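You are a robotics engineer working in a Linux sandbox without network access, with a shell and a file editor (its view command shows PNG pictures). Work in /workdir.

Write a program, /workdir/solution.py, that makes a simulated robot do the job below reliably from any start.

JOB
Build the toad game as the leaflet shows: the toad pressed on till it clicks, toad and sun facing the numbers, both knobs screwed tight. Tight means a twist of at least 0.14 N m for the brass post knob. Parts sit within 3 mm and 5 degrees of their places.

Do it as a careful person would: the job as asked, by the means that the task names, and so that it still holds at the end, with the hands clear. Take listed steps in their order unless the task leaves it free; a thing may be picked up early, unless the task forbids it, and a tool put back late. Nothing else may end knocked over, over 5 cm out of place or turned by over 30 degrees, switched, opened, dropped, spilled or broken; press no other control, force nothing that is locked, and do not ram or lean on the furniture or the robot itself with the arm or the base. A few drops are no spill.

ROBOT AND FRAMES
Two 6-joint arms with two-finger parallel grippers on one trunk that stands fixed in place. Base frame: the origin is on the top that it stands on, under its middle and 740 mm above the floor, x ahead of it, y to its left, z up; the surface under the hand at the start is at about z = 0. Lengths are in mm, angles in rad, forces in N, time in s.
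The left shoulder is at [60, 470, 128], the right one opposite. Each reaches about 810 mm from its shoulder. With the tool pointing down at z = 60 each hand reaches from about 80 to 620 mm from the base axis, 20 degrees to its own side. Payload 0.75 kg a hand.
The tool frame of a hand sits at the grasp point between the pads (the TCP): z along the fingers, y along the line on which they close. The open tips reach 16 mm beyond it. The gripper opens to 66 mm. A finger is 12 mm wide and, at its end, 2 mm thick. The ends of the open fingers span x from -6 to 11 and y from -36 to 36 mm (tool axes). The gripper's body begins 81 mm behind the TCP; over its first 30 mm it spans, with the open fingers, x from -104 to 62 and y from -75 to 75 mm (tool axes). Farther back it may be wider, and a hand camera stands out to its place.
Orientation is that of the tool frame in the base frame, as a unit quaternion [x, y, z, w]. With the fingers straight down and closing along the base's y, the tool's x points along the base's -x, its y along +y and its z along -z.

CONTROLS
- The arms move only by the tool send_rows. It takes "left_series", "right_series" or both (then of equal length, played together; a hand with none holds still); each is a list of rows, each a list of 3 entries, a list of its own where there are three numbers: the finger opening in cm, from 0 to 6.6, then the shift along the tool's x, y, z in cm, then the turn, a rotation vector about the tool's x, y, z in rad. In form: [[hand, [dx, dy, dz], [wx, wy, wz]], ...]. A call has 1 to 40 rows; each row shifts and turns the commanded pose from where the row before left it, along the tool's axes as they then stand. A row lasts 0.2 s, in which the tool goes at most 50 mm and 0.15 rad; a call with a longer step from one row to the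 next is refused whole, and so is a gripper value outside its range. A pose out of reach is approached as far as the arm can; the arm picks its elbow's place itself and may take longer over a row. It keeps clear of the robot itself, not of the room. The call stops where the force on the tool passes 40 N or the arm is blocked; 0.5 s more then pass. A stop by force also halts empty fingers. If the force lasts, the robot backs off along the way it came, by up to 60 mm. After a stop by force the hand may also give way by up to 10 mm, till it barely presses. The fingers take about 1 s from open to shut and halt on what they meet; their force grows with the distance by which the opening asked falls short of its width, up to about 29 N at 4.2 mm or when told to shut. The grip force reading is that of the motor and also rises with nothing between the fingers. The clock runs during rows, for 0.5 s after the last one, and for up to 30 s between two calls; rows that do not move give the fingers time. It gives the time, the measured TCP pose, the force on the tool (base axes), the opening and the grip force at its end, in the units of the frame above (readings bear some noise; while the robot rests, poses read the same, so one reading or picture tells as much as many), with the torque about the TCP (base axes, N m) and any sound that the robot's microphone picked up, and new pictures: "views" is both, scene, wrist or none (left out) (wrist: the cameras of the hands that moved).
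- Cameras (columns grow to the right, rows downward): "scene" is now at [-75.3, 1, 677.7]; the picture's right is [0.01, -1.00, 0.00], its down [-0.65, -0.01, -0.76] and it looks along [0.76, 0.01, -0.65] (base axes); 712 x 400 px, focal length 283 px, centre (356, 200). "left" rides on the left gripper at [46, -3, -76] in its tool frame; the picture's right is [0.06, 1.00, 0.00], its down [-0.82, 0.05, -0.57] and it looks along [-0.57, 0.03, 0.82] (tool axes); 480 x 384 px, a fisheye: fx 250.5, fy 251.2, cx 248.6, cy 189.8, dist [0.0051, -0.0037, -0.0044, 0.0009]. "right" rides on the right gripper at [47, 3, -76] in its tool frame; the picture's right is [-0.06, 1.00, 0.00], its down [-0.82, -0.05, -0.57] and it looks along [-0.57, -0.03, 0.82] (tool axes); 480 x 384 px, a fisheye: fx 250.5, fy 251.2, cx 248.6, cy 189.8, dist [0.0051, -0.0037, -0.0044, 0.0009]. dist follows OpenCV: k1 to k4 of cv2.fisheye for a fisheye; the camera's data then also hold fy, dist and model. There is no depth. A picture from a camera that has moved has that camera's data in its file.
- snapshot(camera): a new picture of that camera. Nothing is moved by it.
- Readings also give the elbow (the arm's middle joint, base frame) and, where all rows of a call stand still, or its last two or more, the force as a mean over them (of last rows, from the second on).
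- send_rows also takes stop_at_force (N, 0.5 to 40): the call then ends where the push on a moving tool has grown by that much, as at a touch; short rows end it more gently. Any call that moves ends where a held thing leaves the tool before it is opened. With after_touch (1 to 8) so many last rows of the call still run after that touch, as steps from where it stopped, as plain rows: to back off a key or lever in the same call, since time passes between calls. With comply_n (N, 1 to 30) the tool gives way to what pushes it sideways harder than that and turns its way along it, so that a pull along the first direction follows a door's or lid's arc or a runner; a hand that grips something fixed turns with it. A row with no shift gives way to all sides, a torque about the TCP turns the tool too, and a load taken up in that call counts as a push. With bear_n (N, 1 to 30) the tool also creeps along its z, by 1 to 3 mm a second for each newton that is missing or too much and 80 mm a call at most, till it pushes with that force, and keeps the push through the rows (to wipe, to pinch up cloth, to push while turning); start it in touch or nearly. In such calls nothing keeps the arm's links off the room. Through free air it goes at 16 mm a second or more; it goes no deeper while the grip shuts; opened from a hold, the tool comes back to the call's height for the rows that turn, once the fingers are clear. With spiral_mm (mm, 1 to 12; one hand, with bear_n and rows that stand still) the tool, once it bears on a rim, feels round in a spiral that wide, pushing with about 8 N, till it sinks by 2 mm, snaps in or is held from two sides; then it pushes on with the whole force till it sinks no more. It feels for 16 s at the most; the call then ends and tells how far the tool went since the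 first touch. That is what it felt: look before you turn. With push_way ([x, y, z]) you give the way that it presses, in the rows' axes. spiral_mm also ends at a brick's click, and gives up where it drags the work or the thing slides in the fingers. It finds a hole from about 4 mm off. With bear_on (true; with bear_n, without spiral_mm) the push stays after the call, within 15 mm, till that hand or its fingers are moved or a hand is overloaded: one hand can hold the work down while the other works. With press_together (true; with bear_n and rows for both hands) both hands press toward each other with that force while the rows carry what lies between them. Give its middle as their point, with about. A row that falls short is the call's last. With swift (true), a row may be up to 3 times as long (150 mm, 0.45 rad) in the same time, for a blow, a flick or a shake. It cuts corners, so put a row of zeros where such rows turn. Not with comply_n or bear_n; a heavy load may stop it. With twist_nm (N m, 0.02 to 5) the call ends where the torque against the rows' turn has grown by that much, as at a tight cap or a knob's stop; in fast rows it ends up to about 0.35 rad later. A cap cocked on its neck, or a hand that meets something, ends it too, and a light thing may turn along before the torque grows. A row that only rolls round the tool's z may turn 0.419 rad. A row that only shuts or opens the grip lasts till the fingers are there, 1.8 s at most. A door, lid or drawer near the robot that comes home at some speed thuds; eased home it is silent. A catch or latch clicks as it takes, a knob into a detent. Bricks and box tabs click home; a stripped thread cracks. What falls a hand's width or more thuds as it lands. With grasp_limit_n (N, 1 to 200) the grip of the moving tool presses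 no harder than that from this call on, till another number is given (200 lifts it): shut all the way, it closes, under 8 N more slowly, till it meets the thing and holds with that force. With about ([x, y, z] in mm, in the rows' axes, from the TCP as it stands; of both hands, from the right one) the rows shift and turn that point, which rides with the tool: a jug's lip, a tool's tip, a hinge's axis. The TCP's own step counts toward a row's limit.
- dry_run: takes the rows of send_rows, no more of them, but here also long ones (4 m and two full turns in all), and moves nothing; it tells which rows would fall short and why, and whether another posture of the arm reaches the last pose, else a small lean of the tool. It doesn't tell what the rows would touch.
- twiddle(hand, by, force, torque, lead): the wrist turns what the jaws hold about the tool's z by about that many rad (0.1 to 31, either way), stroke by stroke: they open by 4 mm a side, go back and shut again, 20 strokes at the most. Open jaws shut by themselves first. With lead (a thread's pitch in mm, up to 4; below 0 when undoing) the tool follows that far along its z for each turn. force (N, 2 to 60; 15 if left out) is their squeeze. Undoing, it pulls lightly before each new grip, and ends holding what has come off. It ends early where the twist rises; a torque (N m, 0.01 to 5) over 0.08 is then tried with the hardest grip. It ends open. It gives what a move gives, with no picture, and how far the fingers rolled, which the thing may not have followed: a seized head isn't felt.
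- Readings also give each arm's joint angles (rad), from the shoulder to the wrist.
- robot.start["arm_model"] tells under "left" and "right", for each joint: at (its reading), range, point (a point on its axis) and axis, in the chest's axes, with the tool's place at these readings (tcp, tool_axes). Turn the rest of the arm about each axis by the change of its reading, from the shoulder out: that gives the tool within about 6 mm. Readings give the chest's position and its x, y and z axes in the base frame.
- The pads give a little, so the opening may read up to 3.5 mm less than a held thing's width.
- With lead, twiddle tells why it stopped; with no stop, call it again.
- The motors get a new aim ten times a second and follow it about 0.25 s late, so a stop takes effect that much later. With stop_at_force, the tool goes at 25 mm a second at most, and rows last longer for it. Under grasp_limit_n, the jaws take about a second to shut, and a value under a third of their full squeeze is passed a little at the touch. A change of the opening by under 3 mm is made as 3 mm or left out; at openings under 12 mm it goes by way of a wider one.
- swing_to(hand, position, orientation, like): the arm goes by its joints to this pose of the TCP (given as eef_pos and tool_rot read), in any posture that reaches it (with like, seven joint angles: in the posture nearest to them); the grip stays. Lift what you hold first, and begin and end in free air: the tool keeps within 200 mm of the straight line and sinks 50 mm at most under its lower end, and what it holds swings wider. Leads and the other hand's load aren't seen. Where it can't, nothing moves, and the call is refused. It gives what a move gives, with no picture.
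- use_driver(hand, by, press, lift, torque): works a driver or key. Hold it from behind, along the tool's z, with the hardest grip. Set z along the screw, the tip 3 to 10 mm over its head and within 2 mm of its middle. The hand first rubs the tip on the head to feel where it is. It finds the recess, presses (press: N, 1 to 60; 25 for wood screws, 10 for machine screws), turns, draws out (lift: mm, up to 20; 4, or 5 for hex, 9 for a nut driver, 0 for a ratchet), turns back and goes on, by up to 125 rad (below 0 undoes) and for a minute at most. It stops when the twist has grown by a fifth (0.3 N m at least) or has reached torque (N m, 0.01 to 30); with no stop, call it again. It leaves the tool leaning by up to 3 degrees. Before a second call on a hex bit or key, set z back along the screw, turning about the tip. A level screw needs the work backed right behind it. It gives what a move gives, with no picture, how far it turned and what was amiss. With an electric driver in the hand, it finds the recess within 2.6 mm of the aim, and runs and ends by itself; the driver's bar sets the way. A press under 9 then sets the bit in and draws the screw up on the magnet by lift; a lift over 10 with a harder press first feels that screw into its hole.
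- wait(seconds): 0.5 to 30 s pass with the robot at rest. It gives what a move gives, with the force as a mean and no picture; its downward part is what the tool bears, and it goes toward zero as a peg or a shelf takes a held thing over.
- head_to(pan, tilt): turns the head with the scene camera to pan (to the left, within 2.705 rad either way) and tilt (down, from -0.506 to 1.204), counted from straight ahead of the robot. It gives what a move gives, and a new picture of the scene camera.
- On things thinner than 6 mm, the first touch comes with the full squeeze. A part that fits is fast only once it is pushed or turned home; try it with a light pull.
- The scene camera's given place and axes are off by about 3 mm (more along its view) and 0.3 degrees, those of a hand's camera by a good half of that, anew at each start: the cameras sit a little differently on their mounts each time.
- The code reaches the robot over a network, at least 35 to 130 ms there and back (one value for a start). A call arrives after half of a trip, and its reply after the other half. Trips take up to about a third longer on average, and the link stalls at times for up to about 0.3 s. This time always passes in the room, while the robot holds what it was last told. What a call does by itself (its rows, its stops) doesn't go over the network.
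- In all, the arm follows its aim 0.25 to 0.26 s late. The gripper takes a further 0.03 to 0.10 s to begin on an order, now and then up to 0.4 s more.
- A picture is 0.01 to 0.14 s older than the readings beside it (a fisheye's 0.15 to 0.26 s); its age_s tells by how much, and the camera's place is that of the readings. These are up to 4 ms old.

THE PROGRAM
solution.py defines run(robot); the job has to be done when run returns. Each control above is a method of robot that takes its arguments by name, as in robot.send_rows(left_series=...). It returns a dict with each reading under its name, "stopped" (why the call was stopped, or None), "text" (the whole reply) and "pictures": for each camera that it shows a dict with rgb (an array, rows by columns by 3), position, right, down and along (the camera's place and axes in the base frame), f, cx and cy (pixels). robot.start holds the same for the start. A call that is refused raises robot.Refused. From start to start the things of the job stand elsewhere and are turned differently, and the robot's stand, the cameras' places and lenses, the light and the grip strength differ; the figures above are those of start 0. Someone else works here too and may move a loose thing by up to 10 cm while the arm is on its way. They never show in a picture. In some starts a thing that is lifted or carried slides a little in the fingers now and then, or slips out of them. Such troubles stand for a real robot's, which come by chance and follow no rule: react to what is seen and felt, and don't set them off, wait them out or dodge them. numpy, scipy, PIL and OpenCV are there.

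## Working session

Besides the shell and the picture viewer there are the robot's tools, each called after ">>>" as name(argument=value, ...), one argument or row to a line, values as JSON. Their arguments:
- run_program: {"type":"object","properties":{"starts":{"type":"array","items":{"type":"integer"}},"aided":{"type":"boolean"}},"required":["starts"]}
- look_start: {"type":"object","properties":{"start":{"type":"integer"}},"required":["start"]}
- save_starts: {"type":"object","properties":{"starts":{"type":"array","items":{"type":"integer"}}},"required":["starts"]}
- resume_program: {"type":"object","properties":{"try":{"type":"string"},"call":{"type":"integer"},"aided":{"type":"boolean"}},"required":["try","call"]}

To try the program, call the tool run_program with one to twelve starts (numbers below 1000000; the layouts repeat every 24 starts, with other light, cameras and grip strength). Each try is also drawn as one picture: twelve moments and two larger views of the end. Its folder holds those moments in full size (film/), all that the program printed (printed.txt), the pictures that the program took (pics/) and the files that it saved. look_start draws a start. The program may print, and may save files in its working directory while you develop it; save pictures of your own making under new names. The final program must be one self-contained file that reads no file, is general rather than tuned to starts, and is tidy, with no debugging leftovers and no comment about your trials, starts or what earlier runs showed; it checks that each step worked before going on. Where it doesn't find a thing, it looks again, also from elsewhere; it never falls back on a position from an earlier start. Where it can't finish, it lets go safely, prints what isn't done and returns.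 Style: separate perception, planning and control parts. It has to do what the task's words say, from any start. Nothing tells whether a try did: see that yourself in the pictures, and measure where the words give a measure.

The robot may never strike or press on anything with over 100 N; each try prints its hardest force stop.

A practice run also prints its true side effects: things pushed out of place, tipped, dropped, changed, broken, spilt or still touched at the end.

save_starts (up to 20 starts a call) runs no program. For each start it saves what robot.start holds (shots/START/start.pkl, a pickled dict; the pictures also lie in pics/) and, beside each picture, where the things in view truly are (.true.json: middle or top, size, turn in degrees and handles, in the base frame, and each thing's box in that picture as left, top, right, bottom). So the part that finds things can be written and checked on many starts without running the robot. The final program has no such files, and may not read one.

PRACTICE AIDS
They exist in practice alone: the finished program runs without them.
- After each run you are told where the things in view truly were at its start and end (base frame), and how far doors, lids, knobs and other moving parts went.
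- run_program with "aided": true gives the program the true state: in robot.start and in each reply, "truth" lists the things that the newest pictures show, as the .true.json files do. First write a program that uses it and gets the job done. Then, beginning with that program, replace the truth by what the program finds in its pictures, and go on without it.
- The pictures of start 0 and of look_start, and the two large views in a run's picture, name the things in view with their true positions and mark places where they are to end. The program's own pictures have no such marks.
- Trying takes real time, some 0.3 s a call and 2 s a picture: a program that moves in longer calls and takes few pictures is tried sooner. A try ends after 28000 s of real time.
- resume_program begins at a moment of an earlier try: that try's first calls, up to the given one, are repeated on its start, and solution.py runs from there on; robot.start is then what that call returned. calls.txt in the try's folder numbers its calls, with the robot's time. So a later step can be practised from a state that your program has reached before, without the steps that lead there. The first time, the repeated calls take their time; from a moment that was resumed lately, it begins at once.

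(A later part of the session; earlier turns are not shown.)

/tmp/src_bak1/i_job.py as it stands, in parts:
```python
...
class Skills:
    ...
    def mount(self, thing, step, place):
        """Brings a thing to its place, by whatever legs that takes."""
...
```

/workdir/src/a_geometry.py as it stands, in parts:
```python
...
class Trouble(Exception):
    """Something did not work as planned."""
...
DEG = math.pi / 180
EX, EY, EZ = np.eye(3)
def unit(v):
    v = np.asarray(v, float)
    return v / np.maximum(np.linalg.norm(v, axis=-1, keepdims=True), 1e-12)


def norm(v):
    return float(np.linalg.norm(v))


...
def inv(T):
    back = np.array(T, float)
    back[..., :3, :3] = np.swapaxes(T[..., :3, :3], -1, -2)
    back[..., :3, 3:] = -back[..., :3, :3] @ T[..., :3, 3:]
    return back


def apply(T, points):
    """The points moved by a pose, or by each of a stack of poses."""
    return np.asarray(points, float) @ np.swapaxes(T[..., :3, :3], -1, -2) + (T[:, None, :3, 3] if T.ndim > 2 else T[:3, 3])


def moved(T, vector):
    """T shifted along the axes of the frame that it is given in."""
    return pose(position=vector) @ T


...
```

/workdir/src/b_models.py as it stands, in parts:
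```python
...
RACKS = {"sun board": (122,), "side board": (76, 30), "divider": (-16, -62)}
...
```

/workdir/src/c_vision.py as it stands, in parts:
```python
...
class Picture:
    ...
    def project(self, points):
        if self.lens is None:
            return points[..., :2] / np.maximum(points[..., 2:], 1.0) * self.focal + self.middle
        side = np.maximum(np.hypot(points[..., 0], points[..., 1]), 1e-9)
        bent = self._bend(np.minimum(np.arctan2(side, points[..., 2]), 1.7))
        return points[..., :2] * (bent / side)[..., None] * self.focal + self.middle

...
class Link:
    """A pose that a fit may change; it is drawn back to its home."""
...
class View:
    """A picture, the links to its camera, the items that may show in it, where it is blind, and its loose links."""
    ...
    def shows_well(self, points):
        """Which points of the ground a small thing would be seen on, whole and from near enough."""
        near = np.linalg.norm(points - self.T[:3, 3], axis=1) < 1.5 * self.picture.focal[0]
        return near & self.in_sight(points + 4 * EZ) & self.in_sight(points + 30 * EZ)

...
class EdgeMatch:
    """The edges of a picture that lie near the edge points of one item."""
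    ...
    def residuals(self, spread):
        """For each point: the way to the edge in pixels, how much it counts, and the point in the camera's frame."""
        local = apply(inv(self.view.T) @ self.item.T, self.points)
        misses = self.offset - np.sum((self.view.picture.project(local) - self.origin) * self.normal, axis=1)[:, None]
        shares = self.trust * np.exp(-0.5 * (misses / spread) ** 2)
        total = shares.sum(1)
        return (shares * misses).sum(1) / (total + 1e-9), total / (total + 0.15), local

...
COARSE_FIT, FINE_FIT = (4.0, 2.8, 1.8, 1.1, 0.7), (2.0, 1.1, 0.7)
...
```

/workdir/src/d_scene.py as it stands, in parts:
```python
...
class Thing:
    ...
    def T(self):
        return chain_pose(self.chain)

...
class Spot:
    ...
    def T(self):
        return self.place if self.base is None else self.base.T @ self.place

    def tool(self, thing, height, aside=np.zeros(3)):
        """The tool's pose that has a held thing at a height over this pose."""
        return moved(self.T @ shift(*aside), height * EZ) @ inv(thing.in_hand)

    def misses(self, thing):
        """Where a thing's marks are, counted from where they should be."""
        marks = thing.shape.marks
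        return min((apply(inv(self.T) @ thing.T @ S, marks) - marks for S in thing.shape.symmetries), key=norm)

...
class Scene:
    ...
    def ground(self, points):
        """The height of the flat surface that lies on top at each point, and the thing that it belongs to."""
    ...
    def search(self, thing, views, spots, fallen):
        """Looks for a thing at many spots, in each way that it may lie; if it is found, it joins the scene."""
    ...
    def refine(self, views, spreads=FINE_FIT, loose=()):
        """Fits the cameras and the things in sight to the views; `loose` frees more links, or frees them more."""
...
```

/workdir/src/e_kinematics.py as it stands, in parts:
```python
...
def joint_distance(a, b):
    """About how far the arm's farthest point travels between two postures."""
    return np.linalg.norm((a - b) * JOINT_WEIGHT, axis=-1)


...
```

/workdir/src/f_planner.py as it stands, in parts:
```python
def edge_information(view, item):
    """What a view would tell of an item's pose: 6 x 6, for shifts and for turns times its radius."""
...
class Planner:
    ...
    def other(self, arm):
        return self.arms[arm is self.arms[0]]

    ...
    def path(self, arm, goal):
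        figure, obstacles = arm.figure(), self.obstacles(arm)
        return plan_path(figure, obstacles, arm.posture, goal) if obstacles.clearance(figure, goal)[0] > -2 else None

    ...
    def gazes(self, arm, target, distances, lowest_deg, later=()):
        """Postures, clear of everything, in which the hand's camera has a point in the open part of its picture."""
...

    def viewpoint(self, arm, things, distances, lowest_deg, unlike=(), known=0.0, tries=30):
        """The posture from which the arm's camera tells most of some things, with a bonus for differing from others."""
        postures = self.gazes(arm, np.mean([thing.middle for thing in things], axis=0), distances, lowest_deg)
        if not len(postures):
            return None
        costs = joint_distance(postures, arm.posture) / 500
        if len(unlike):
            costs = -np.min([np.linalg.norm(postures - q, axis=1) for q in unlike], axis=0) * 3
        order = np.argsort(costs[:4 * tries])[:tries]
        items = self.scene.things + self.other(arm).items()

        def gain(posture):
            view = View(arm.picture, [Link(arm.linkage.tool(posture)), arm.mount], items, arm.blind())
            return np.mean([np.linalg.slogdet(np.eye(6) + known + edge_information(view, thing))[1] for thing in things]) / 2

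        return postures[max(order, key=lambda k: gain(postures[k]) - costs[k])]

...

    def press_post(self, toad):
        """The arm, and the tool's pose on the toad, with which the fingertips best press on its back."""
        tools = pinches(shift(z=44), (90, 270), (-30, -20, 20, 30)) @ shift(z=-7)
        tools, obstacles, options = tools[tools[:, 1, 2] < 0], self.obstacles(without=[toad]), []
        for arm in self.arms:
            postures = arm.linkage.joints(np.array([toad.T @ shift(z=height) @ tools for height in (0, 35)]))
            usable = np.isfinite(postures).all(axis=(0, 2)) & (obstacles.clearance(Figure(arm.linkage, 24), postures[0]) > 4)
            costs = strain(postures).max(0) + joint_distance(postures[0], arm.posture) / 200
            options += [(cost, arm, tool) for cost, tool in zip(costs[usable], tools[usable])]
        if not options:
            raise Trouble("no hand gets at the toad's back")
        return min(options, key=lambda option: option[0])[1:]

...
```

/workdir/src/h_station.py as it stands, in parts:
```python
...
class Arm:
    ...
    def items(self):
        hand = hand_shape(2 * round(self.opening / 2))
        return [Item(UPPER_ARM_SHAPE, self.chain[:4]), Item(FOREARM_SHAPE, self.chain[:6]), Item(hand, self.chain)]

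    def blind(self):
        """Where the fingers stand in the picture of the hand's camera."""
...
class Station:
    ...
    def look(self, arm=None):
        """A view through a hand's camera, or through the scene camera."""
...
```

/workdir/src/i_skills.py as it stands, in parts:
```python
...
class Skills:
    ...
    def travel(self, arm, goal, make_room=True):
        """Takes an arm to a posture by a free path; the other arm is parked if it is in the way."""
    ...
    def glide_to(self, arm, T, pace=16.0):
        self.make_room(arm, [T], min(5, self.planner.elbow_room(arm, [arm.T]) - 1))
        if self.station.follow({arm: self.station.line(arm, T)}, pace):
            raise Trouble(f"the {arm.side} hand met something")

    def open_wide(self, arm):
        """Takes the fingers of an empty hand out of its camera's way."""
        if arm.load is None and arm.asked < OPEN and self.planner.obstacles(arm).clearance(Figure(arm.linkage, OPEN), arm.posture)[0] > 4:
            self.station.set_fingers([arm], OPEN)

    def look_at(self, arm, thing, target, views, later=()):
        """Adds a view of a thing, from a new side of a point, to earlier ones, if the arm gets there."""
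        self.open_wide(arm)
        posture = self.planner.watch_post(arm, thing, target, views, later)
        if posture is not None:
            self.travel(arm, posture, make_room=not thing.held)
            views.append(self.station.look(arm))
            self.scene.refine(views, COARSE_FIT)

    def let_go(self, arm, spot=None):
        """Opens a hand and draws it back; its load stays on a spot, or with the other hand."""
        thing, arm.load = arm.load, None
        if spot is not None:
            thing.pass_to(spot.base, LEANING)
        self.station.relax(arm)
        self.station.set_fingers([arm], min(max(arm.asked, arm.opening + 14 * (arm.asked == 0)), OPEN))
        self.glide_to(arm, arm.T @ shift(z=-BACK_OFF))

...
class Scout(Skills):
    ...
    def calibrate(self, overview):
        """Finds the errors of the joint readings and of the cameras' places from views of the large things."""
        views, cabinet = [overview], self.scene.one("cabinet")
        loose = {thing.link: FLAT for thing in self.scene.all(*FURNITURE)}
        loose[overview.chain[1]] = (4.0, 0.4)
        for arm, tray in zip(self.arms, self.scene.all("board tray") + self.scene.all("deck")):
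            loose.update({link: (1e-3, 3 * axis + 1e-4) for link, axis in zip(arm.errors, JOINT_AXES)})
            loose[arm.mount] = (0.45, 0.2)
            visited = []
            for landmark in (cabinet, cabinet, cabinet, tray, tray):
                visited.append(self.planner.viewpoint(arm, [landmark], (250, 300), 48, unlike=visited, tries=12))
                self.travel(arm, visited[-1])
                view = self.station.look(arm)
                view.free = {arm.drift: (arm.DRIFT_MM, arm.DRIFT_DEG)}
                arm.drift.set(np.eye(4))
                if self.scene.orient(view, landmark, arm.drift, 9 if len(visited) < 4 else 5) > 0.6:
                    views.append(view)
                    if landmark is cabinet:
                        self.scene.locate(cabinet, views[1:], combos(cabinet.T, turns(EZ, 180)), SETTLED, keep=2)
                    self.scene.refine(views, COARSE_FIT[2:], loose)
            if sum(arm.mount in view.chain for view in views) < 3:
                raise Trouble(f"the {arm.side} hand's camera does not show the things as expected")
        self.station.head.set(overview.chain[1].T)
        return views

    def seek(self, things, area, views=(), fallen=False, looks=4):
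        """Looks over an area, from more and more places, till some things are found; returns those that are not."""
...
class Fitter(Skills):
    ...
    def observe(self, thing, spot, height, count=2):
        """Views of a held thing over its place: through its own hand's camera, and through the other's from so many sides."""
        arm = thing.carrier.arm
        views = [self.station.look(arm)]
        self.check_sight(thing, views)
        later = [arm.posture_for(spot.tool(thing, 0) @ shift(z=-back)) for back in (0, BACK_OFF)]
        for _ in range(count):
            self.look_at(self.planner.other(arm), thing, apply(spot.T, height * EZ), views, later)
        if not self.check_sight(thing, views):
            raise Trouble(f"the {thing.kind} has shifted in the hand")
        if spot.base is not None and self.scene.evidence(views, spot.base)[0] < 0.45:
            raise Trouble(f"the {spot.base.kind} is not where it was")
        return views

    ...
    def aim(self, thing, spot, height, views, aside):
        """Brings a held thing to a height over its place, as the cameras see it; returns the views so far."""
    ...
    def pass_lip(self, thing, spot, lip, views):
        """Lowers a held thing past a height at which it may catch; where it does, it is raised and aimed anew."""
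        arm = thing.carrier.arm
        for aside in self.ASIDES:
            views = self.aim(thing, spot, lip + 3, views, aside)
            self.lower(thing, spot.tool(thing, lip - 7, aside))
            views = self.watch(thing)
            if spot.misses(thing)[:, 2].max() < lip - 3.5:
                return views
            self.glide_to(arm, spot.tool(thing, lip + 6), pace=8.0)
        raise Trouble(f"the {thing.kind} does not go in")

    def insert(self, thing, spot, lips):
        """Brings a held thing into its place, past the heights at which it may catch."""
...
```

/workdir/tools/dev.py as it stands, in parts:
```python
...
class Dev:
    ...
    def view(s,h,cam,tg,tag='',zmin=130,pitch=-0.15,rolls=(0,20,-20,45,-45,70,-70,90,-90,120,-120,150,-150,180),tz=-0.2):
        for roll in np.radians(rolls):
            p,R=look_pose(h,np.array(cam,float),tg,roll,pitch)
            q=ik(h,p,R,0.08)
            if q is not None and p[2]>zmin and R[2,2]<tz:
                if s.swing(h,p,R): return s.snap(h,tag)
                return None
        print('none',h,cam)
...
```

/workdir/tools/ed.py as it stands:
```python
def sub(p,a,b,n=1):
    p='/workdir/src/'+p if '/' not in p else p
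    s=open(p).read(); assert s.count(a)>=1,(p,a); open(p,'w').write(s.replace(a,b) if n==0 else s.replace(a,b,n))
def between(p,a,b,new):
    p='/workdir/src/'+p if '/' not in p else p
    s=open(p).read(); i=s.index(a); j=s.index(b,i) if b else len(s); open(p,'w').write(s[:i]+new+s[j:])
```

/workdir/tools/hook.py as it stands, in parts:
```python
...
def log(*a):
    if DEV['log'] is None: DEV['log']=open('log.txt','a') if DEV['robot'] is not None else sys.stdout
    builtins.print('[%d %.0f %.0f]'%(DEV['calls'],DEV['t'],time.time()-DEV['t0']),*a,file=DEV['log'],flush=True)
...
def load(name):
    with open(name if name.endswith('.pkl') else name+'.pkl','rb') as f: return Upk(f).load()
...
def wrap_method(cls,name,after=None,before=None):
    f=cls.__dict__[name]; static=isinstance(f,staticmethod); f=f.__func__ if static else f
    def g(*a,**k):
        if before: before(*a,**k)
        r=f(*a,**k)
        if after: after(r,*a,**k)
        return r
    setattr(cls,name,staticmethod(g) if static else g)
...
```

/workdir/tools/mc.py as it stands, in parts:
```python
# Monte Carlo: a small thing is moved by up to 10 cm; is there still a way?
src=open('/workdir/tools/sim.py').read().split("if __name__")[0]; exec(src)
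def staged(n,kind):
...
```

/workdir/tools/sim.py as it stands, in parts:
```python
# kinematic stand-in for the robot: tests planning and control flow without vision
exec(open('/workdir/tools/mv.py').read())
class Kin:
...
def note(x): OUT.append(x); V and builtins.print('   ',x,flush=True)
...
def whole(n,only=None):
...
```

View /workdir/view/a.png

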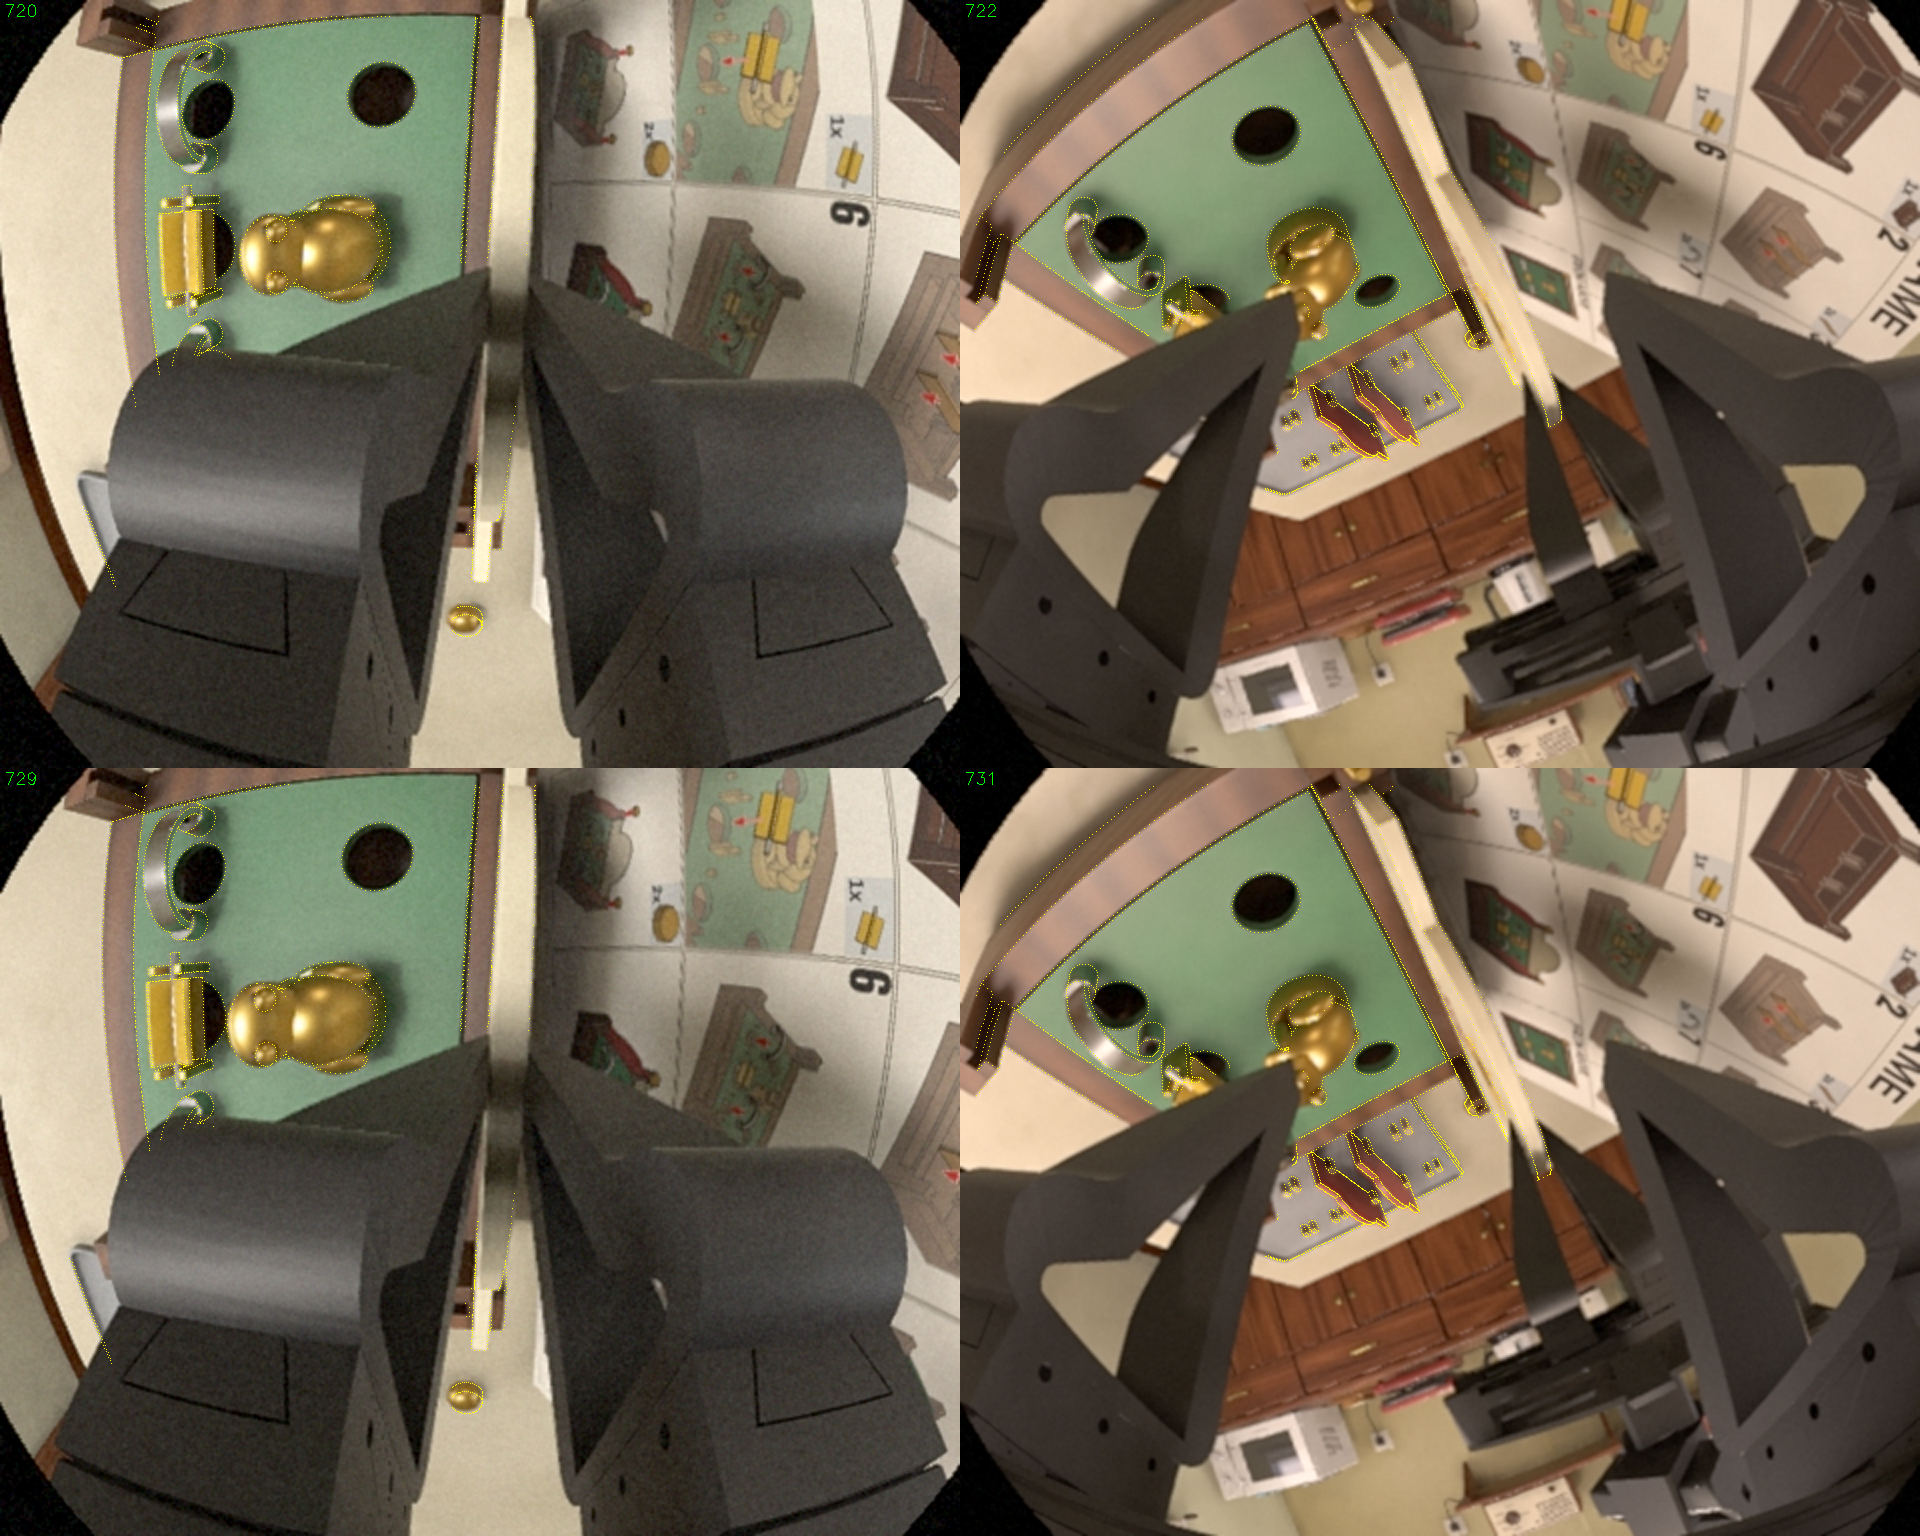

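```bash
cd /workdir; cat > tools/st_ins.py <<'E'
import re,glob,sys,collections,numpy as np
pats=sys.argv[1:]
rows=collections.defaultdict(list)
N=r'(-?[0-9.]+)'
MS=r'x %s\.\.%s y %s\.\.%s z %s\.\.%s'%((r'(-?\d+\.\d)',)*6)
for f in sorted(sum((glob.glob('runs/%s*/log.txt'%p) for p in pats),[])):
    kind=None; low=None; cur=None
    for l in open(f):
        m=re.search(r'===== build_in (.*)',l)
        if m: kind=m[1].strip()
        if '===== ferry' in l: kind='ferry'
        m=re.search(r'observed 3 '+MS,l)
        if m: cur=dict(run=f[5:17],call=l.split()[0][1:],obs=[float(x) for x in m.groups()],jumps=[],end=None); rows[kind].append(cur)
        if 'lowered' in l: low=[float(x) for x in re.findall(N,l.split('lowered')[1])]
        m=re.search(r'watch '+MS+r' \| '+MS,l)
        if m and low and cur and cur['end'] is None:
            v=np.array([float(x) for x in m.groups()]).reshape(2,3,2); cur['jumps'].append((np.round(v[1].mean(1)-v[0].mean(1),1),np.round(np.linalg.norm(low[:3]),1)))
        if m: low=None
        m=re.search(r'INSERTED .* '+MS,l)
        if m and cur: cur['end']=float(m[6]); low=None
for k,r in rows.items():
    print(k,len(r),'lowerings',sorted(collections.Counter(len(c['jumps']) for c in r).items()),'stuck',sum(1 for c in r if c['end'] is None or c['end']>(3 if k not in('toad','knob') else 99)))
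    J=np.array([c['jumps'][0][0] for c in r if c['jumps'] and c['jumps'][0][1]<2]); 
    if len(J): print('   first jump mean',J.mean(0).round(2),'sd',J.std(0).round(2))
    O=np.array([c['obs'] for c in r]).reshape(-1,3,2).mean(2); print('   obs |x|',np.abs(O[:,0]).mean().round(1),'z',O[:,2].mean().round(1),O[:,2].std().round(1))
    if k=='sun board':
        for c in r: print('     ',c['run'],c['call'],np.round(np.reshape(c['obs'],(3,2)).mean(1),1),[(list(map(float,j)),float(d)) for j,d in c['jumps'][:3]],len(c['jumps']),c['end'])
E
python3 tools/st_ins.py 05 061 | cut -c1-200
```

```text
divider 56 lowerings [(3, 54), (4, 2)] stuck 0
   first jump mean [ 0.02 -0.12 -0.69] sd [0.53 0.38 0.76]
   obs |x| 1.7 z 63.9 3.2
deck 28 lowerings [(2, 18), (3, 6), (4, 2), (6, 1), (7, 1)] stuck 0
   first jump mean [-0.16  0.06  0.18] sd [0.5  0.45 1.2 ]
   obs |x| 1.0 z 61.6 3.1
toad 29 lowerings [(0, 2), (2, 20), (3, 2), (4, 4), (5, 1)] stuck 3
   first jump mean [-0.3 -0.2 -0.5] sd [0. 0. 0.]
   obs |x| 1.6 z 24.5 2.4
wheel 30 lowerings [(1, 16), (2, 9), (10, 5)] stuck 5
   first jump mean [ 0.07 -0.14  0.04] sd [0.46 0.3  0.97]
   obs |x| 1.7 z 34.1 3.0
bridge 50 lowerings [(0, 1), (1, 35), (2, 12), (3, 2)] stuck 1
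   first jump mean [ 0.11 -0.01 -0.53] sd [0.37 0.43 0.87]
   obs |x| 1.1 z 23.1 2.4
sun board 27 lowerings [(1, 17), (2, 7), (3, 1), (6, 1), (9, 1)] stuck 4
   first jump mean [-0.34  0.17  0.42] sd [0.95 0.46 1.77]
   obs |x| 1.8 z 53.4 3.5
      050_start153 753 [ 1.1 -0.7 54.7] [([1.2, 0.4, 0.3], 1.7)] 1 0.8
      051_start154 809 [ 1.   0.6 53.6] [([-0.2, 0.1, -0.3], 2.0)] 1 0.3
      051_start160 1020 [ 0.8 -1.  57.7] [([0.2, 0.1, -1.3], 1.5)] 1 -0.1
      052_start161 765 [ 1.  -0.4 56.1] [([0.4, 0.1, 0.2], 0.8)] 1 -0.2
      052_start167 758 [ 1.4  0.2 50.3] [([-0.5, 0.1, -0.5], 1.9)] 1 25.6
      052_start167 821 [ 0.2  0.  53.9] [([0.1, 1.0, -0.0], 1.4)] 1 0.5
      052_start170 772 [ 0.8  1.  53.2] [([0.1, 0.0, 0.0], 4.4), ([-0.1, 0.2, -0.2], 1.7)] 2 0.9
      052_start173 715 [ 2.1  0.3 54.7] [([-1.8, -0.3, 4.4], 1.8), ([-0.1, 0.0, 0.8], 5.5), ([10.0, -0.6, -5.8], 8.2)] 6 8.1
      052_start173 917 [-0.9 -1.8 53.2] [([-0.3, 0.2, -0.0], 1.9)] 1 0.6
      052_start180 756 [ 3.  -0.4 55.6] [([0.2, 1.2, -0.8], 0.7)] 1 0.6
      053_start195 796 [-1.1 -1.6 54.8] [([-0.3, -0.3, 0.5], 1.1)] 1 0.4
      053_start199 775 [ 3.2  1.2 53.6] [([-0.2, -0.1, 2.0], 2.7), ([0.0, -0.1, -1.5], 2.1)] 2 0.8
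      053_start200 793 [-2.3  2.1 39.8] [([-0.2, 0.3, 0.7], 4.0), ([0.4, 0.1, 0.4], 1.1)] 2 1.3
      053_start205 800 [-0.3 -0.6 54. ] [([0.0, 0.2, 0.5], 0.6)] 1 -0.3
      053_start212 744 [ 1.6 -0.5 55.6] [([0.3, 0.7, -1.0], 0.7)] 1 0.4
      057_start216 751 [ 5.2  1.2 51.2] [([-0.5, -0.6, 0.9], 1.8)] 1 0.3
      057_start222 837 [ 0.2 -0.6 56.6] [([-4.4, 0.0, -0.4], 2.2), ([0.3, 0.4, -0.2], 1.9)] 2 -0.2
      057_start227 710 [ 2.6  1.4 55.4] [([-0.3, 0.5, 0.6], 4.0), ([-0.8, 0.4, -0.4], 3.9), ([1.0, -0.8, -2.2], 3.9)] 3 None
      057_start227 797 [ 0.8 -0.5 55.4] [([-0.1, 0.1, -0.6], 21.1), ([-0.2, 1.2, 0.6], 1.3)] 2 0.6
      057_start230 763 [-1.8  0.6 58.2] [([0.9, 0.1, -0.7], 0.8)] 1 0.4
      057_start231 743 [-0.5  0.3 54.6] [([0.2, 0.2, 0.3], 3.1), ([0.3, 0.5, -0.6], 1.4)] 2 1.2
      061_start238 927 [ 5.2 -0.2 48.7] [([-1.3, 0.1, 4.5], 1.1), ([-0.6, 0.3, 0.8], 0.9)] 2 7.3
      061_start238 1000 [ 0.4  1.3 49.7] [([-2.2, 0.2, -2.3], 1.0)] 1 0.2
      061_start250 750 [ 3.6 -0.3 54.6] [([0.2, -0.4, -0.3], 0.7)] 1 0.1
      061_start252 702 [ 3.6  2.7 53.8] [([-0.5, 0.6, 0.1], 0.7)] 1 -0.2
      061_start255 801 [-0.1  2.  52.8] [([-0.8, -0.2, -0.2], 2.7)] 1 0.6
      061_start258 713 [ 4.6 -0.4 50.6] [([-2.2, -0.3, 3.0], 0.2), ([2.3, 0.0, -0.1], 7.4), ([3.2, -1.0, 3.8], 6.0)] 9 0.8
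side board 46 lowerings [(1, 46)] stuck 0
   first jump mean [ 0.01 -0.26 -0.6 ] sd [0.5  0.42 0.71]
   obs |x| 1.2 z 53.6 3.3
knob 50 lowerings [(1, 39), (2, 7), (3, 2), (11, 2)] stuck 2
   first jump mean [-0.14  0.04  0.9 ] sd [0.33 0.47 0.54]
   obs |x| 1.2 z 27.3 2.8
None 1 lowerings [(1, 1)] stuck 1
   obs |x| 3.1 z 29.3 0.0
```

```bash
cd /workdir; python3 - <<'E'
import sys; sys.path.insert(0,'/workdir/tools')
from ed import *
between('f_planner.py','''    def viewpoint(self, arm''','''    def press_post(self''','''    def prospect(self, arm, posture):
        """The view that the arm's camera would have in a posture."""
        return View(arm.picture, [Link(arm.linkage.tool(posture)), arm.mount], self.scene.things + self.other(arm).items(), arm.blind())

    def viewpoint(self, arm, thing, unlike):
        """A posture from which the arm's camera tells much of a large thing; it differs from others, or else is near."""
        postures = self.gazes(arm, thing.middle, (250, 300), 48)
        if not len(postures):
            raise Trouble(f"the {arm.side} arm has no room to look at the {thing.kind}")
        costs = joint_distance(postures, arm.posture) / 500
        if len(unlike):
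            costs = -np.min([np.linalg.norm(postures - q, axis=1) for q in unlike], axis=0) * 3

        def gain(k):
            return np.linalg.slogdet(np.eye(6) + edge_information(self.prospect(arm, postures[k]), thing))[1] / 2 - costs[k]

        return postures[max(np.argsort(costs[:48])[:12], key=gain)]

    def watch_post(self, arm, thing, target, views, postures):
        """Of some postures, the one on another side of a point than earlier views that adds most to them about a thing."""
        sides = unit(apply(arm.linkage.tool(postures), [arm.mount.T[:3, 3]])[:, 0] - target)
        likeness = np.max([sides @ unit(view.T[:3, 3] - target) for view in views], axis=0)
        postures = postures[likeness <= max(math.cos(30 * DEG), np.sort(likeness)[:8].max())]
        known = np.eye(6) + sum(edge_information(view, thing) for view in views)

        def gain(posture):
            blur = np.trace(np.linalg.inv(known + edge_information(self.prospect(arm, posture), thing)))
            return -math.log(blur) - joint_distance(posture, arm.posture) / 700

        return max(postures[np.argsort(joint_distance(postures[:150], arm.posture))[:50]], key=gain)

    def watch_posts(self, arm, thing, target, views, count, later):
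        """So many postures from which to look at a thing near a point; the most telling comes last, for the arm stays there."""
        near, posts = 85 + thing.shape.radius * 0.7, []
        choices = (self.gazes(arm, target, near + np.add(extra, (0, 30, 70)), 15, later) for extra in (0, 90, 180))
        postures = next((choice for choice in choices if len(choice) > 3), None)
        while postures is not None and len(posts) < count:
            posts.insert(0, self.watch_post(arm, thing, target, views + [self.prospect(arm, post) for post in posts], postures))
        return posts

    def outlook(self, arm, points):
        """The posture from which the arm's camera sees most of many points of the ground."""
        def seen(posture):
            return np.mean(self.prospect(arm, posture).shows_well(points)) - joint_distance(posture, arm.posture) / 8000

        return max(self.gazes(arm, points.mean(0), (210, 260, 310), 50)[:24], key=seen, default=None)

''')
sub('i_skills.py','''self.planner.viewpoint(arm, [landmark], (250, 300), 48, unlike=visited, tries=12)''','''self.planner.viewpoint(arm, landmark, visited)''')
between('i_skills.py','''    def look_at(self''','''    def let_go(self''','''    def look_at(self, arm, thing, target, views, count=1, later=()):
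        """Adds views of a thing, from new sides of a point, to earlier ones, if the arm gets there."""
        self.open_wide(arm)
        for posture in self.planner.watch_posts(arm, thing, target, views, count, later):
            self.travel(arm, posture, make_room=not thing.held)
            views.append(self.station.look(arm))
            self.scene.refine(views, COARSE_FIT)

''')
sub('i_skills.py','''        for _ in range(count):
            self.look_at(self.planner.other(arm), thing, apply(spot.T, height * EZ), views, later)
''','''        self.look_at(self.planner.other(arm), thing, apply(spot.T, height * EZ), views, count, later)
''')
sub('i_skills.py','''        for aside in self.ASIDES:
            views = self.aim(''','''        for attempt, aside in enumerate(self.ASIDES):
            views = self.aim(''')
sub('i_skills.py','''            self.glide_to(arm, spot.tool(thing, lip + 6), pace=8.0)
''','''            self.glide_to(arm, moved(arm.T, (lip + 6 - spot.misses(thing)[:, 2].min()) * EZ), pace=8.0)
            if attempt % 2:
                views = self.observe(thing, spot, lip + 5)
''')
E
grep -n "viewpoint\|watch_post" src/*.py tools/sim.py tools/hook.py tools/rp.py | cut -c1-160; sed -n 1,200p tools/sim.py | cut -c1-240
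```

```text
src/f_planner.py:93:    def viewpoint(self, arm, thing, unlike):
src/f_planner.py:107:    def watch_post(self, arm, thing, target, views, postures):
src/f_planner.py:120:    def watch_posts(self, arm, thing, target, views, count, later):
src/f_planner.py:126:            posts.insert(0, self.watch_post(arm, thing, target, views + [self.prospect(arm, post) for post in posts], postures))
src/i_skills.py:56:        for posture in self.planner.watch_posts(arm, thing, target, views, count, later):
src/i_skills.py:120:                visited.append(self.planner.viewpoint(arm, landmark, visited))
# kinematic stand-in for the robot: tests planning and control flow without vision
exec(open('/workdir/tools/mv.py').read())
class Kin:
    class Refused(Exception): pass
    def __init__(s,n):
        s.start=pickle.load(open(f'/workdir/shots/{n}/start.pkl','rb')); s.sides=('left','right'); s.t=0; s.n=0; s.pics=0
        s.L={h:Linkage(np.add(s.start['chest position'],s.start['arm_model'][h]['point'][1])) for h in s.sides}
        s.cmd={h:tool_of(s.start,h) for h in s.sides}; s.q={h:s.L[h].joints(s.cmd[h],False) for h in s.sides}; s.w={h:66.0 for h in s.sides}; s.width={h:23.8 for h in s.sides}; s.twist=0; s.turns=0
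    def go(s,h):
        q=s.L[h].joints(s.cmd[h],False); a=Arm.__new__(Arm); a.linkage=s.L[h]; a.bias=0; sag,fr=a.lags(q); q=q+sag; s.q[h]=np.clip(s.q[h],q-fr,q+fr)
        if np.any(s.q[h]<JOINT_LOW-0.12) or np.any(s.q[h]>JOINT_HIGH+0.12): s.bad.add('%s %s'%(h,np.round(s.q[h],1)))
    bad=set()
    def reply(s,text='',stopped=None):
        r=dict(text=text,stopped=stopped,t=s.t); s.n+=1
        for h in s.sides:
            T=s.L[h].tool(s.q[h]); r.update({h+'_eef_pos':T[:3,3],h+'_tool_rot':Rotation.from_matrix(T[:3,:3]).as_quat(),h+'_grip_width':s.w[h],h+'_force':[0,0,-12],h+'_ft_torque':-s.twist*T[:3,2]})
        return r
    def wait(s,seconds): s.t+=seconds; return s.reply()
    def head_to(s,**k): return s.reply()
    def swing_to(s,hand,position,orientation,like): s.cmd[hand]=pose(Rotation.from_quat(orientation).as_matrix(),position); s.go(hand); s.t+=1; return s.reply()
    def send_rows(s,left_series=None,right_series=None,**k):
        for h,rows in zip(s.sides,(left_series,right_series)):
            for w,d,r in rows or ():
                assert norm(d)<=5 and norm(r)<=(0.15 if norm(d)+norm(r[:2])>0 else 0.419) and 0<=w<=6.6,(w,d,r)
                s.cmd[h]=s.cmd[h]@step_pose(np.r_[np.multiply(d,10),r]); s.go(h); s.w[h]=10*w if w else s.width[h]
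        s.t+=0.5+0.2*len(left_series or right_series); stop=None
        if 'twist_nm' in k:
            s.turns+=1
            if s.turns%10 in (9,0): stop='twist'; s.twist=0.3
        return s.reply('heard: snap' if 'bear_n' in k else '',stop)
def world(n):
    R=Kin(n); st=Station(R,Scene()); J=Job(st,Planner(st.scene,st.arms)); DEV['J']=J; R.bad=set()
    J.scene.things=[Thing(k,T) for k,T,tilt in layout(n)]
    for t in J.scene.things:
        if t.kind not in FURNITURE+('leaflet',):
            o=[u for u in J.scene.all('board tray','deck tray') if np.all(np.abs(apply(inv(u.T),t.middle)[:2])<(127,147))]
            if o: t.pass_to(o[0],SETTLED)
    J.parts=J.scene.all(*[s.kind for s in STEPS]); J.site=J.planner.work_site()
    for s in STEPS: J.open_places[s.kind]=J.open_places[s.kind][:len(J.scene.all(s.kind))]
    return J,R
def _look(s,arm=None):
    s.robot.pics+=1; s.robot.t+=1; arm=arm or s.arms[0]
    return View(arm.picture,arm.chain+[arm.mount],[t.as_now() for t in s.scene.things],arm.blind(),arm.free)
Station.look=_look; Scene.refine=lambda *a,**k:[]; Scene.evidence=staticmethod(lambda *a:(0.9,0.9)); Scene.locate=lambda *a,**k:(0.9,0.9); Scene.find_near=lambda *a:True
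wrap_method(Fitter,'take',before=lambda s,th,hold:s.station.robot.width.update({hold.arm.side:hold.grasp.width}))
wrap_method(Fastener,'stroke',lambda r,s,arm,k,spot,gently:k.put(spot.T@shift(z=1)))
wrap_method(Fitter,'check_seat',before=lambda s,th,spot:th.put(spot.T))
RNG=np.random.default_rng(int(os.environ.get('SEED',0)))
def _jolt(r,s,th,hold):
    g=th.carrier.link; g.set(g.T@step_pose(RNG.normal(size=6)*np.r_[1.2,0.2,1.5,0.5*DEG,(3 if th.kind in SMALL else 1.5)*DEG,0.5*DEG]))
wrap_method(Fitter,'take',_jolt)
OUT=[]
def note(x): OUT.append(x); V and builtins.print('   ',x,flush=True)
V=False; G['print']=lambda *a:note('!!'+' '.join(map(str,a)))
wrap_method(Planner,'next_pull',lambda r,s,goal:note('pull%d/c%.0f'%(len(r[0]),s.crowding(r[0]).max())))
wrap_method(Fitter,'take',before=lambda s,th,hold:note('%s:%s%s'%(th.kind[:4],hold.arm.side[0].upper(),'h' if th.held else '')+(' '+G2(hold.grasp)+P(th.T) if V else '')))
wrap_method(Fitter,'observe',lambda r,s,*a,**k:len(r)<1+k.get('count',2) and note('views%d'%len(r)))
wrap_method(Fastener,'screw',lambda r,s,k,spot:0)
wrap_method(Planner,'roll_room',lambda r,s,arm,*a:min(r[0]+r[1],9)<4 and note('room%.1f'%(r[0]+r[1])))
Job.ATTEMPTS=2
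def whole(n,only=None):
    J,R=world(n); OUT.clear(); t0=time.time()
    try:
        J.persist(J.set_cabinet)
        for step in STEPS if only is None else ():
            J.take_step(step)
        J.clear_hands()
    except Trouble as e: note('STOP')
    builtins.print(n,np.round(J.site[:2,3]),' '.join(OUT),'| calls',R.n+R.pics,'pics',R.pics,'t %.0f cpu %.0f'%(R.t,time.time()-t0),list(R.bad)[:3] or '',flush=True)
    return J
if __name__=='__main__':
    V='v' in sys.argv
    for n in [int(a) for a in sys.argv[1:] if a.isdigit()]: whole(n,'drag' if 'drag' in sys.argv else None)
```

```bash
cd /workdir; cat > /tmp/s2.py <<'E'
import sys
args=sys.argv[1:]; sys.argv=sys.argv[:1]
exec(open('/workdir/tools/sim.py').read().replace("if __name__=='__main__':","if 0:"))
def ang(r,s,th,spot,*a,**k):
    if len(r)==3:
        e=[apply(inv(th.T),v.T[:3,3])-th.shape.centre for v in r[1:]]
        C=np.linalg.inv(np.eye(6)*0.1+sum(edge_information(v,th) for v in (r[0],r[2])))
        note('[%s sd%.2f]'%(' '.join('%.0f'%(math.asin(abs(x[1])/norm(x))/DEG) for x in e) if th.kind in RACKS else '',math.sqrt(np.trace(C))))
wrap_method(Fitter,'observe',ang)
for n in args: whole(int(n))
E
(timeout 500 python3 /tmp/s2.py 18 22 5 > /tmp/o1.txt 2>&1 &) ; timeout 500 python3 /tmp/s2.py 11 23 21 > /tmp/o2.txt 2>&1; sleep 20; cat /tmp/o1.txt /tmp/o2.txt
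```

```text
18 [430.  40.] pull15/c0 divi:L [70 70 sd0.43] divi:L [56 46 sd0.67] deck:R [ sd0.26] knob:R knob:L toad:R [ sd0.27] whee:R [ sd0.43] brid:L [ sd0.73] brid:L [ sd0.46] sun :L [6 28 sd0.35] side:L [57 39 sd0.67] side:L side:Rh [56 57 sd0.76] knob:L [ sd1.31] knob:R [ sd1.32] | calls 743 pics 216 t 1122 cpu 60 
22 [430. -45.] pull6/c0 divi:L [46 46 sd0.66] divi:L divi:Rh [53 35 sd0.61] deck:R [ sd0.27] knob:R knob:L toad:R [ sd0.35] whee:R [ sd0.44] brid:L [ sd0.55] brid:L brid:R [ sd0.65] sun :L [48 28 sd0.37] side:L [56 59 sd0.66] side:L side:Rh [57 57 sd0.74] knob:R [ sd1.32] knob:L [ sd1.29] room0.6 | calls 780 pics 219 t 1218 cpu 110 
11 [430.  12.] divi:L [56 56 sd0.78] divi:L divi:Rh [38 55 sd0.82] deck:R [ sd0.26] knob:R knob:L views1 toad:R [ sd0.31] whee:R views1 whee:R [ sd0.46] brid:L [ sd0.60] brid:L [ sd0.55] sun :L [53 5 sd0.56] side:L [64 57 sd0.72] side:L side:Rh [56 56 sd0.74] knob:R [ sd1.28] knob:L [ sd1.40] room2.4 | calls 746 pics 210 t 1143 cpu 69 
23 [430. -42.] pull20/c1 pull8/c0 divi:L [35 46 sd0.66] divi:L divi:Rh [53 70 sd0.42] deck:R [ sd0.26] knob:R knob:L toad:R [ sd0.44] whee:R [ sd0.46] brid:L [ sd0.60] brid:L brid:R [ sd0.62] sun :L [29 28 sd0.38] side:L [47 70 sd0.41] side:L side:Rh [57 70 sd0.44] knob:L [ sd1.28] knob:R [ sd1.37] | calls 807 pics 232 t 1263 cpu 71 
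21 [430.  13.] pull28/c8 pull6/c1 divi:L [70 55 sd0.38] divi:L [70 46 sd0.37] deck:R [ sd0.26] knob:R knob:L toad:R [ sd0.28] whee:R whee:R [ sd0.44] brid:L [ sd0.59] brid:L [ sd0.54] sun :L [6 37 sd0.40] side:L [45 45 sd0.43] side:L side:Rh [57 55 sd0.44] knob:L [ sd1.31] room2.4 knob:R [ sd1.38] | calls 793 pics 234 t 1168 cpu 61 
```

```bash
cd /workdir; cat tools/rp.py | cut -c1-220; cat > /tmp/b6.py <<'E'
exec(open('/workdir/tools/mv.py').read())
import re
for R in sorted(glob.glob('runs/061*')+glob.glob('runs/057*')):
    L=open(R+'/log.txt').read()
    for kind in ('sun board','side board','divider'):
        m=re.search(r'===== build_in %s.*?\[(\d+) [^\n]*observed 3'%kind,L,re.S)
        if not m: continue
        n=int(m[1]); ns=sorted(int(f[-8:-4].strip('v')) for f in glob.glob(R+'/v*.pkl')); ns=[k for k in ns if k<=n][-3:]
        v=load(R+'/v%03d'%ns[0]); th=[t for t in v.items if isinstance(t,Thing) and t.held][0]
        e=EdgeMatch(v,th); e.seek(4); miss,share,local=e.residuals(1.1)
        sh=th.shape; pts=e.points; side=np.sign(pts[:,1]); cam=inv(v.T)@th.T
        out=v.picture.project(apply(cam,pts+side[:,None]*EY*0.1))-e.origin; k=np.sum(out*e.normal,1)/0.1
        ok=(np.abs(sh.direction[e.index][:,1])<0.1)&(share>0.5)&(np.abs(k)>0.5)
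        res=[]
        for lo,hi in((0.5,2),(2,3),(3,9)):
            s=ok&(np.abs(k)>lo)&(np.abs(k)<=hi)
            a=[np.mean((miss*np.sign(k))[s&(side==q)]) if (s&(side==q)).sum()>2 else np.nan for q in (1,-1)]
            res.append('%5.2f(%d)'%(np.mean(a),s.sum()))
        print(R[5:],kind[:4],ns[0],'outward px at 0.5-2, 2-3, >3 px/mm:',*res,flush=True)
E
python3 /tmp/b6.py 2>&1 | sort -k2,2 -s
```

```text
# offline replay from a checkpoint with the recorded pictures
exec(open('/workdir/tools/mv.py').read())
import re
class End(BaseException): pass
class Replay:
    class Refused(Exception): pass
    def __init__(s,run,first,last,J):
        s.d='/workdir/runs/'+run; s.J=J; s.n=first; s.last=last
        s.pics=sorted((int(m[1]),m[2]) for f in os.listdir(s.d+'/pics') for m in [re.match(r'(\d+)_(\w+)\.json',f)] if m)
        calls={int(l.split()[0]):l.split()[3] for l in open(s.d+'/calls.txt') if l[0].isdigit()}
        cs=[c for c in sorted(calls) if calls[c] in('snapshot','head_to')]; ps=[p for p in s.pics if p[0]>0]; assert len(cs)==len(ps),(len(cs),len(ps))
        s.file={c:p[0] for c,p in zip(cs,ps)}; s.pics=[(c,p[1]) for c,p in zip(cs,ps) if calls[c]=='snapshot']
        s.grips=[(int(m[1]),eval(m[2])) for l in open(s.d+'/log.txt') for m in [re.match(r'\[(\d+) .*fingers 0 (\[.*\])',l)] if m]
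        s.state={a.side:dict(T=a.reading@a.tare,w=a.opening) for a in J.station.arms}; s.start=dict(t=0)
    def data(s,n,c):
        n=s.file[n]
        d=json.load(open('%s/pics/%03d_%s.json'%(s.d,n,c))); d['rgb']=cv2.imread('%s/pics/%03d_%s.png'%(s.d,n,c))[:,:,::-1].copy(); return d
    def place(s,side,n):
        a=s.J.station.arms[side=='right']; d=json.load(open('%s/pics/%03d_%s.json'%(s.d,s.file[n],side)))
        s.state[side]['T']=pose(Rotation.from_matrix(np.c_[d['right'],d['down'],d['along']]).as_matrix(),d['position'])@inv(a.nominal_mount)
    def reply(s):
        r=dict(stopped=None,text='',t=0)
        for k,v in s.state.items(): r.update({k+'_eef_pos':v['T'][:3,3],k+'_tool_rot':Rotation.from_matrix(v['T'][:3,:3]).as_quat(),k+'_grip_width':v['w'],k+'_force':[0,0,0],k+'_ft_torque':[0,0,0]})
        return r
    def ahead(s,side):
        nx=[p for p in s.pics if p[0]>s.n and p[1]==side]
        if nx: s.place(side,nx[0][0])
    def free(s,side,T):
        a=s.J.station.arms[side=='right']; s.state[side]['T']=T
    def snapshot(s,camera):
        nx=[p for p in s.pics if p[0]>s.n]
        if not nx or nx[0][0]>s.last: raise End
        if nx[0][1]!=camera: log('!! wanted',camera,'recorded',nx[0])
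        n=next(p[0] for p in nx if p[1]==camera); s.n=n; DEV['calls']=n-1
        if camera!='scene':
            s.place(camera,n)
            if camera=='left' and [p for p in s.pics if n<p[0]<=n+2 and p[1]=='right']: s.place('right',next(p[0] for p in s.pics if p[0]>n))
            for a in s.J.station.arms: a.tare=np.eye(4); a.note(s.reply())
        r=s.reply(); r['pictures']={camera:s.data(n,camera)}; DEV['calls']=n; return r
    def wait(s,seconds): return s.reply()
    def head_to(s,**k): return s.reply()
    def swing_to(s,**k): return s.reply()
    def send_rows(s,**k):
        for side in ('left','right'):
            if side+'_series' in k:
                w=k[side+'_series'][-1][0]*10
                if w: s.state[side]['w']=w
                elif s.state[side].get('asked',1)!=0 and s.J.station.arms[side=='right'].load is None:
                    s.state[side]['w']=next(g[1][0] for g in s.grips if g[0]>s.n)
                s.state[side]['asked']=w
        return s.reply()
def replay(run,first,last):
    J=load('/workdir/runs/%s/c%d'%(run,first)); R=J.station.robot=Replay(run,first,last,J); DEV['J']=J; DEV['log']=sys.stdout; DEV['calls']=first
    def follow(st,paths,*a,**k):
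        for arm,path in paths.items(): R.state[arm.side]['T']=arm.commanded=arm.linkage.tool(path[-1]-arm.offsets)
        for arm in st.arms: arm.tare=np.eye(4); arm.note(R.reply())
    Station.follow=follow
    G['flush']=lambda n=0:None; G['mark']=lambda J:None
    return J
def go(J,kind):
    try: J.persist(J.build_in,next(s for s in STEPS if s.kind==kind))
    except End: pass
057_start216 divi 96 outward px at 0.5-2, 2-3, >3 px/mm:   nan(36)  0.03(97) -0.24(40)
057_start222 divi 128 outward px at 0.5-2, 2-3, >3 px/mm:  0.02(17) -0.32(46) -0.33(38)
057_start227 divi 69 outward px at 0.5-2, 2-3, >3 px/mm:   nan(0)  0.13(61) -0.32(41)
057_start230 divi 140 outward px at 0.5-2, 2-3, >3 px/mm:   nan(0) -0.25(105)   nan(0)
057_start231 divi 130 outward px at 0.5-2, 2-3, >3 px/mm:   nan(0)  0.17(58) -0.25(42)
057_start237 divi 129 outward px at 0.5-2, 2-3, >3 px/mm:   nan(0) -0.01(61) -0.41(39)
061_start238 divi 93 outward px at 0.5-2, 2-3, >3 px/mm:   nan(76)  0.17(92) -0.41(26)
061_start250 divi 155 outward px at 0.5-2, 2-3, >3 px/mm:   nan(0)  0.29(63) -0.13(41)
061_start252 divi 90 outward px at 0.5-2, 2-3, >3 px/mm:   nan(43) -0.16(91) -0.37(41)
061_start255 divi 127 outward px at 0.5-2, 2-3, >3 px/mm:   nan(0)  0.16(59) -0.24(41)
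061_start258 divi 96 outward px at 0.5-2, 2-3, >3 px/mm:   nan(38)  0.10(97) -0.20(41)
061_start261 divi 150 outward px at 0.5-2, 2-3, >3 px/mm:   nan(0) -0.32(54) -0.68(45)
057_start216 side 805 outward px at 0.5-2, 2-3, >3 px/mm:  0.03(80) -0.07(67) -0.04(42)
057_start222 side 902 outward px at 0.5-2, 2-3, >3 px/mm: -0.27(89) -0.60(63)  0.03(46)
057_start227 side 846 outward px at 0.5-2, 2-3, >3 px/mm: -0.06(26)  0.03(77) -0.01(25)
057_start230 side 815 outward px at 0.5-2, 2-3, >3 px/mm:  0.07(44) -0.24(88)   nan(0)
057_start231 side 825 outward px at 0.5-2, 2-3, >3 px/mm:  0.01(45) -0.22(65) -1.23(16)
061_start238 side 1052 outward px at 0.5-2, 2-3, >3 px/mm:  0.21(48) -0.13(86)   nan(0)
061_start250 side 799 outward px at 0.5-2, 2-3, >3 px/mm: -0.02(92) -0.22(65)  0.40(44)
061_start252 side 749 outward px at 0.5-2, 2-3, >3 px/mm: -0.02(42) -0.11(38) -0.04(45)
061_start255 side 866 outward px at 0.5-2, 2-3, >3 px/mm:  0.04(42) -0.56(44)  0.02(43)
061_start258 side 1022 outward px at 0.5-2, 2-3, >3 px/mm: -0.01(77) -0.03(61)  0.12(43)
057_start216 sun  745 outward px at 0.5-2, 2-3, >3 px/mm:  0.00(153)  0.18(90)  0.61(30)
057_start222 sun  831 outward px at 0.5-2, 2-3, >3 px/mm:  0.38(164)  0.16(103)  0.28(23)
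057_start227 sun  704 outward px at 0.5-2, 2-3, >3 px/mm:  0.14(39) -0.01(91) -0.06(23)
057_start230 sun  756 outward px at 0.5-2, 2-3, >3 px/mm:  0.17(77)  0.11(111)   nan(0)
057_start231 sun  737 outward px at 0.5-2, 2-3, >3 px/mm: -0.04(40)  0.09(94)  0.13(19)
061_start238 sun  920 outward px at 0.5-2, 2-3, >3 px/mm:  0.26(226)  0.40(108)  0.68(12)
061_start250 sun  744 outward px at 0.5-2, 2-3, >3 px/mm:  0.23(47)  0.35(94)  0.40(19)
061_start252 sun  696 outward px at 0.5-2, 2-3, >3 px/mm:  0.12(172)  0.37(111)  0.49(8)
061_start255 sun  795 outward px at 0.5-2, 2-3, >3 px/mm:  0.17(42)  0.18(93)  0.18(23)
061_start258 sun  707 outward px at 0.5-2, 2-3, >3 px/mm:  0.04(146)  0.31(86)  0.79(29)
```

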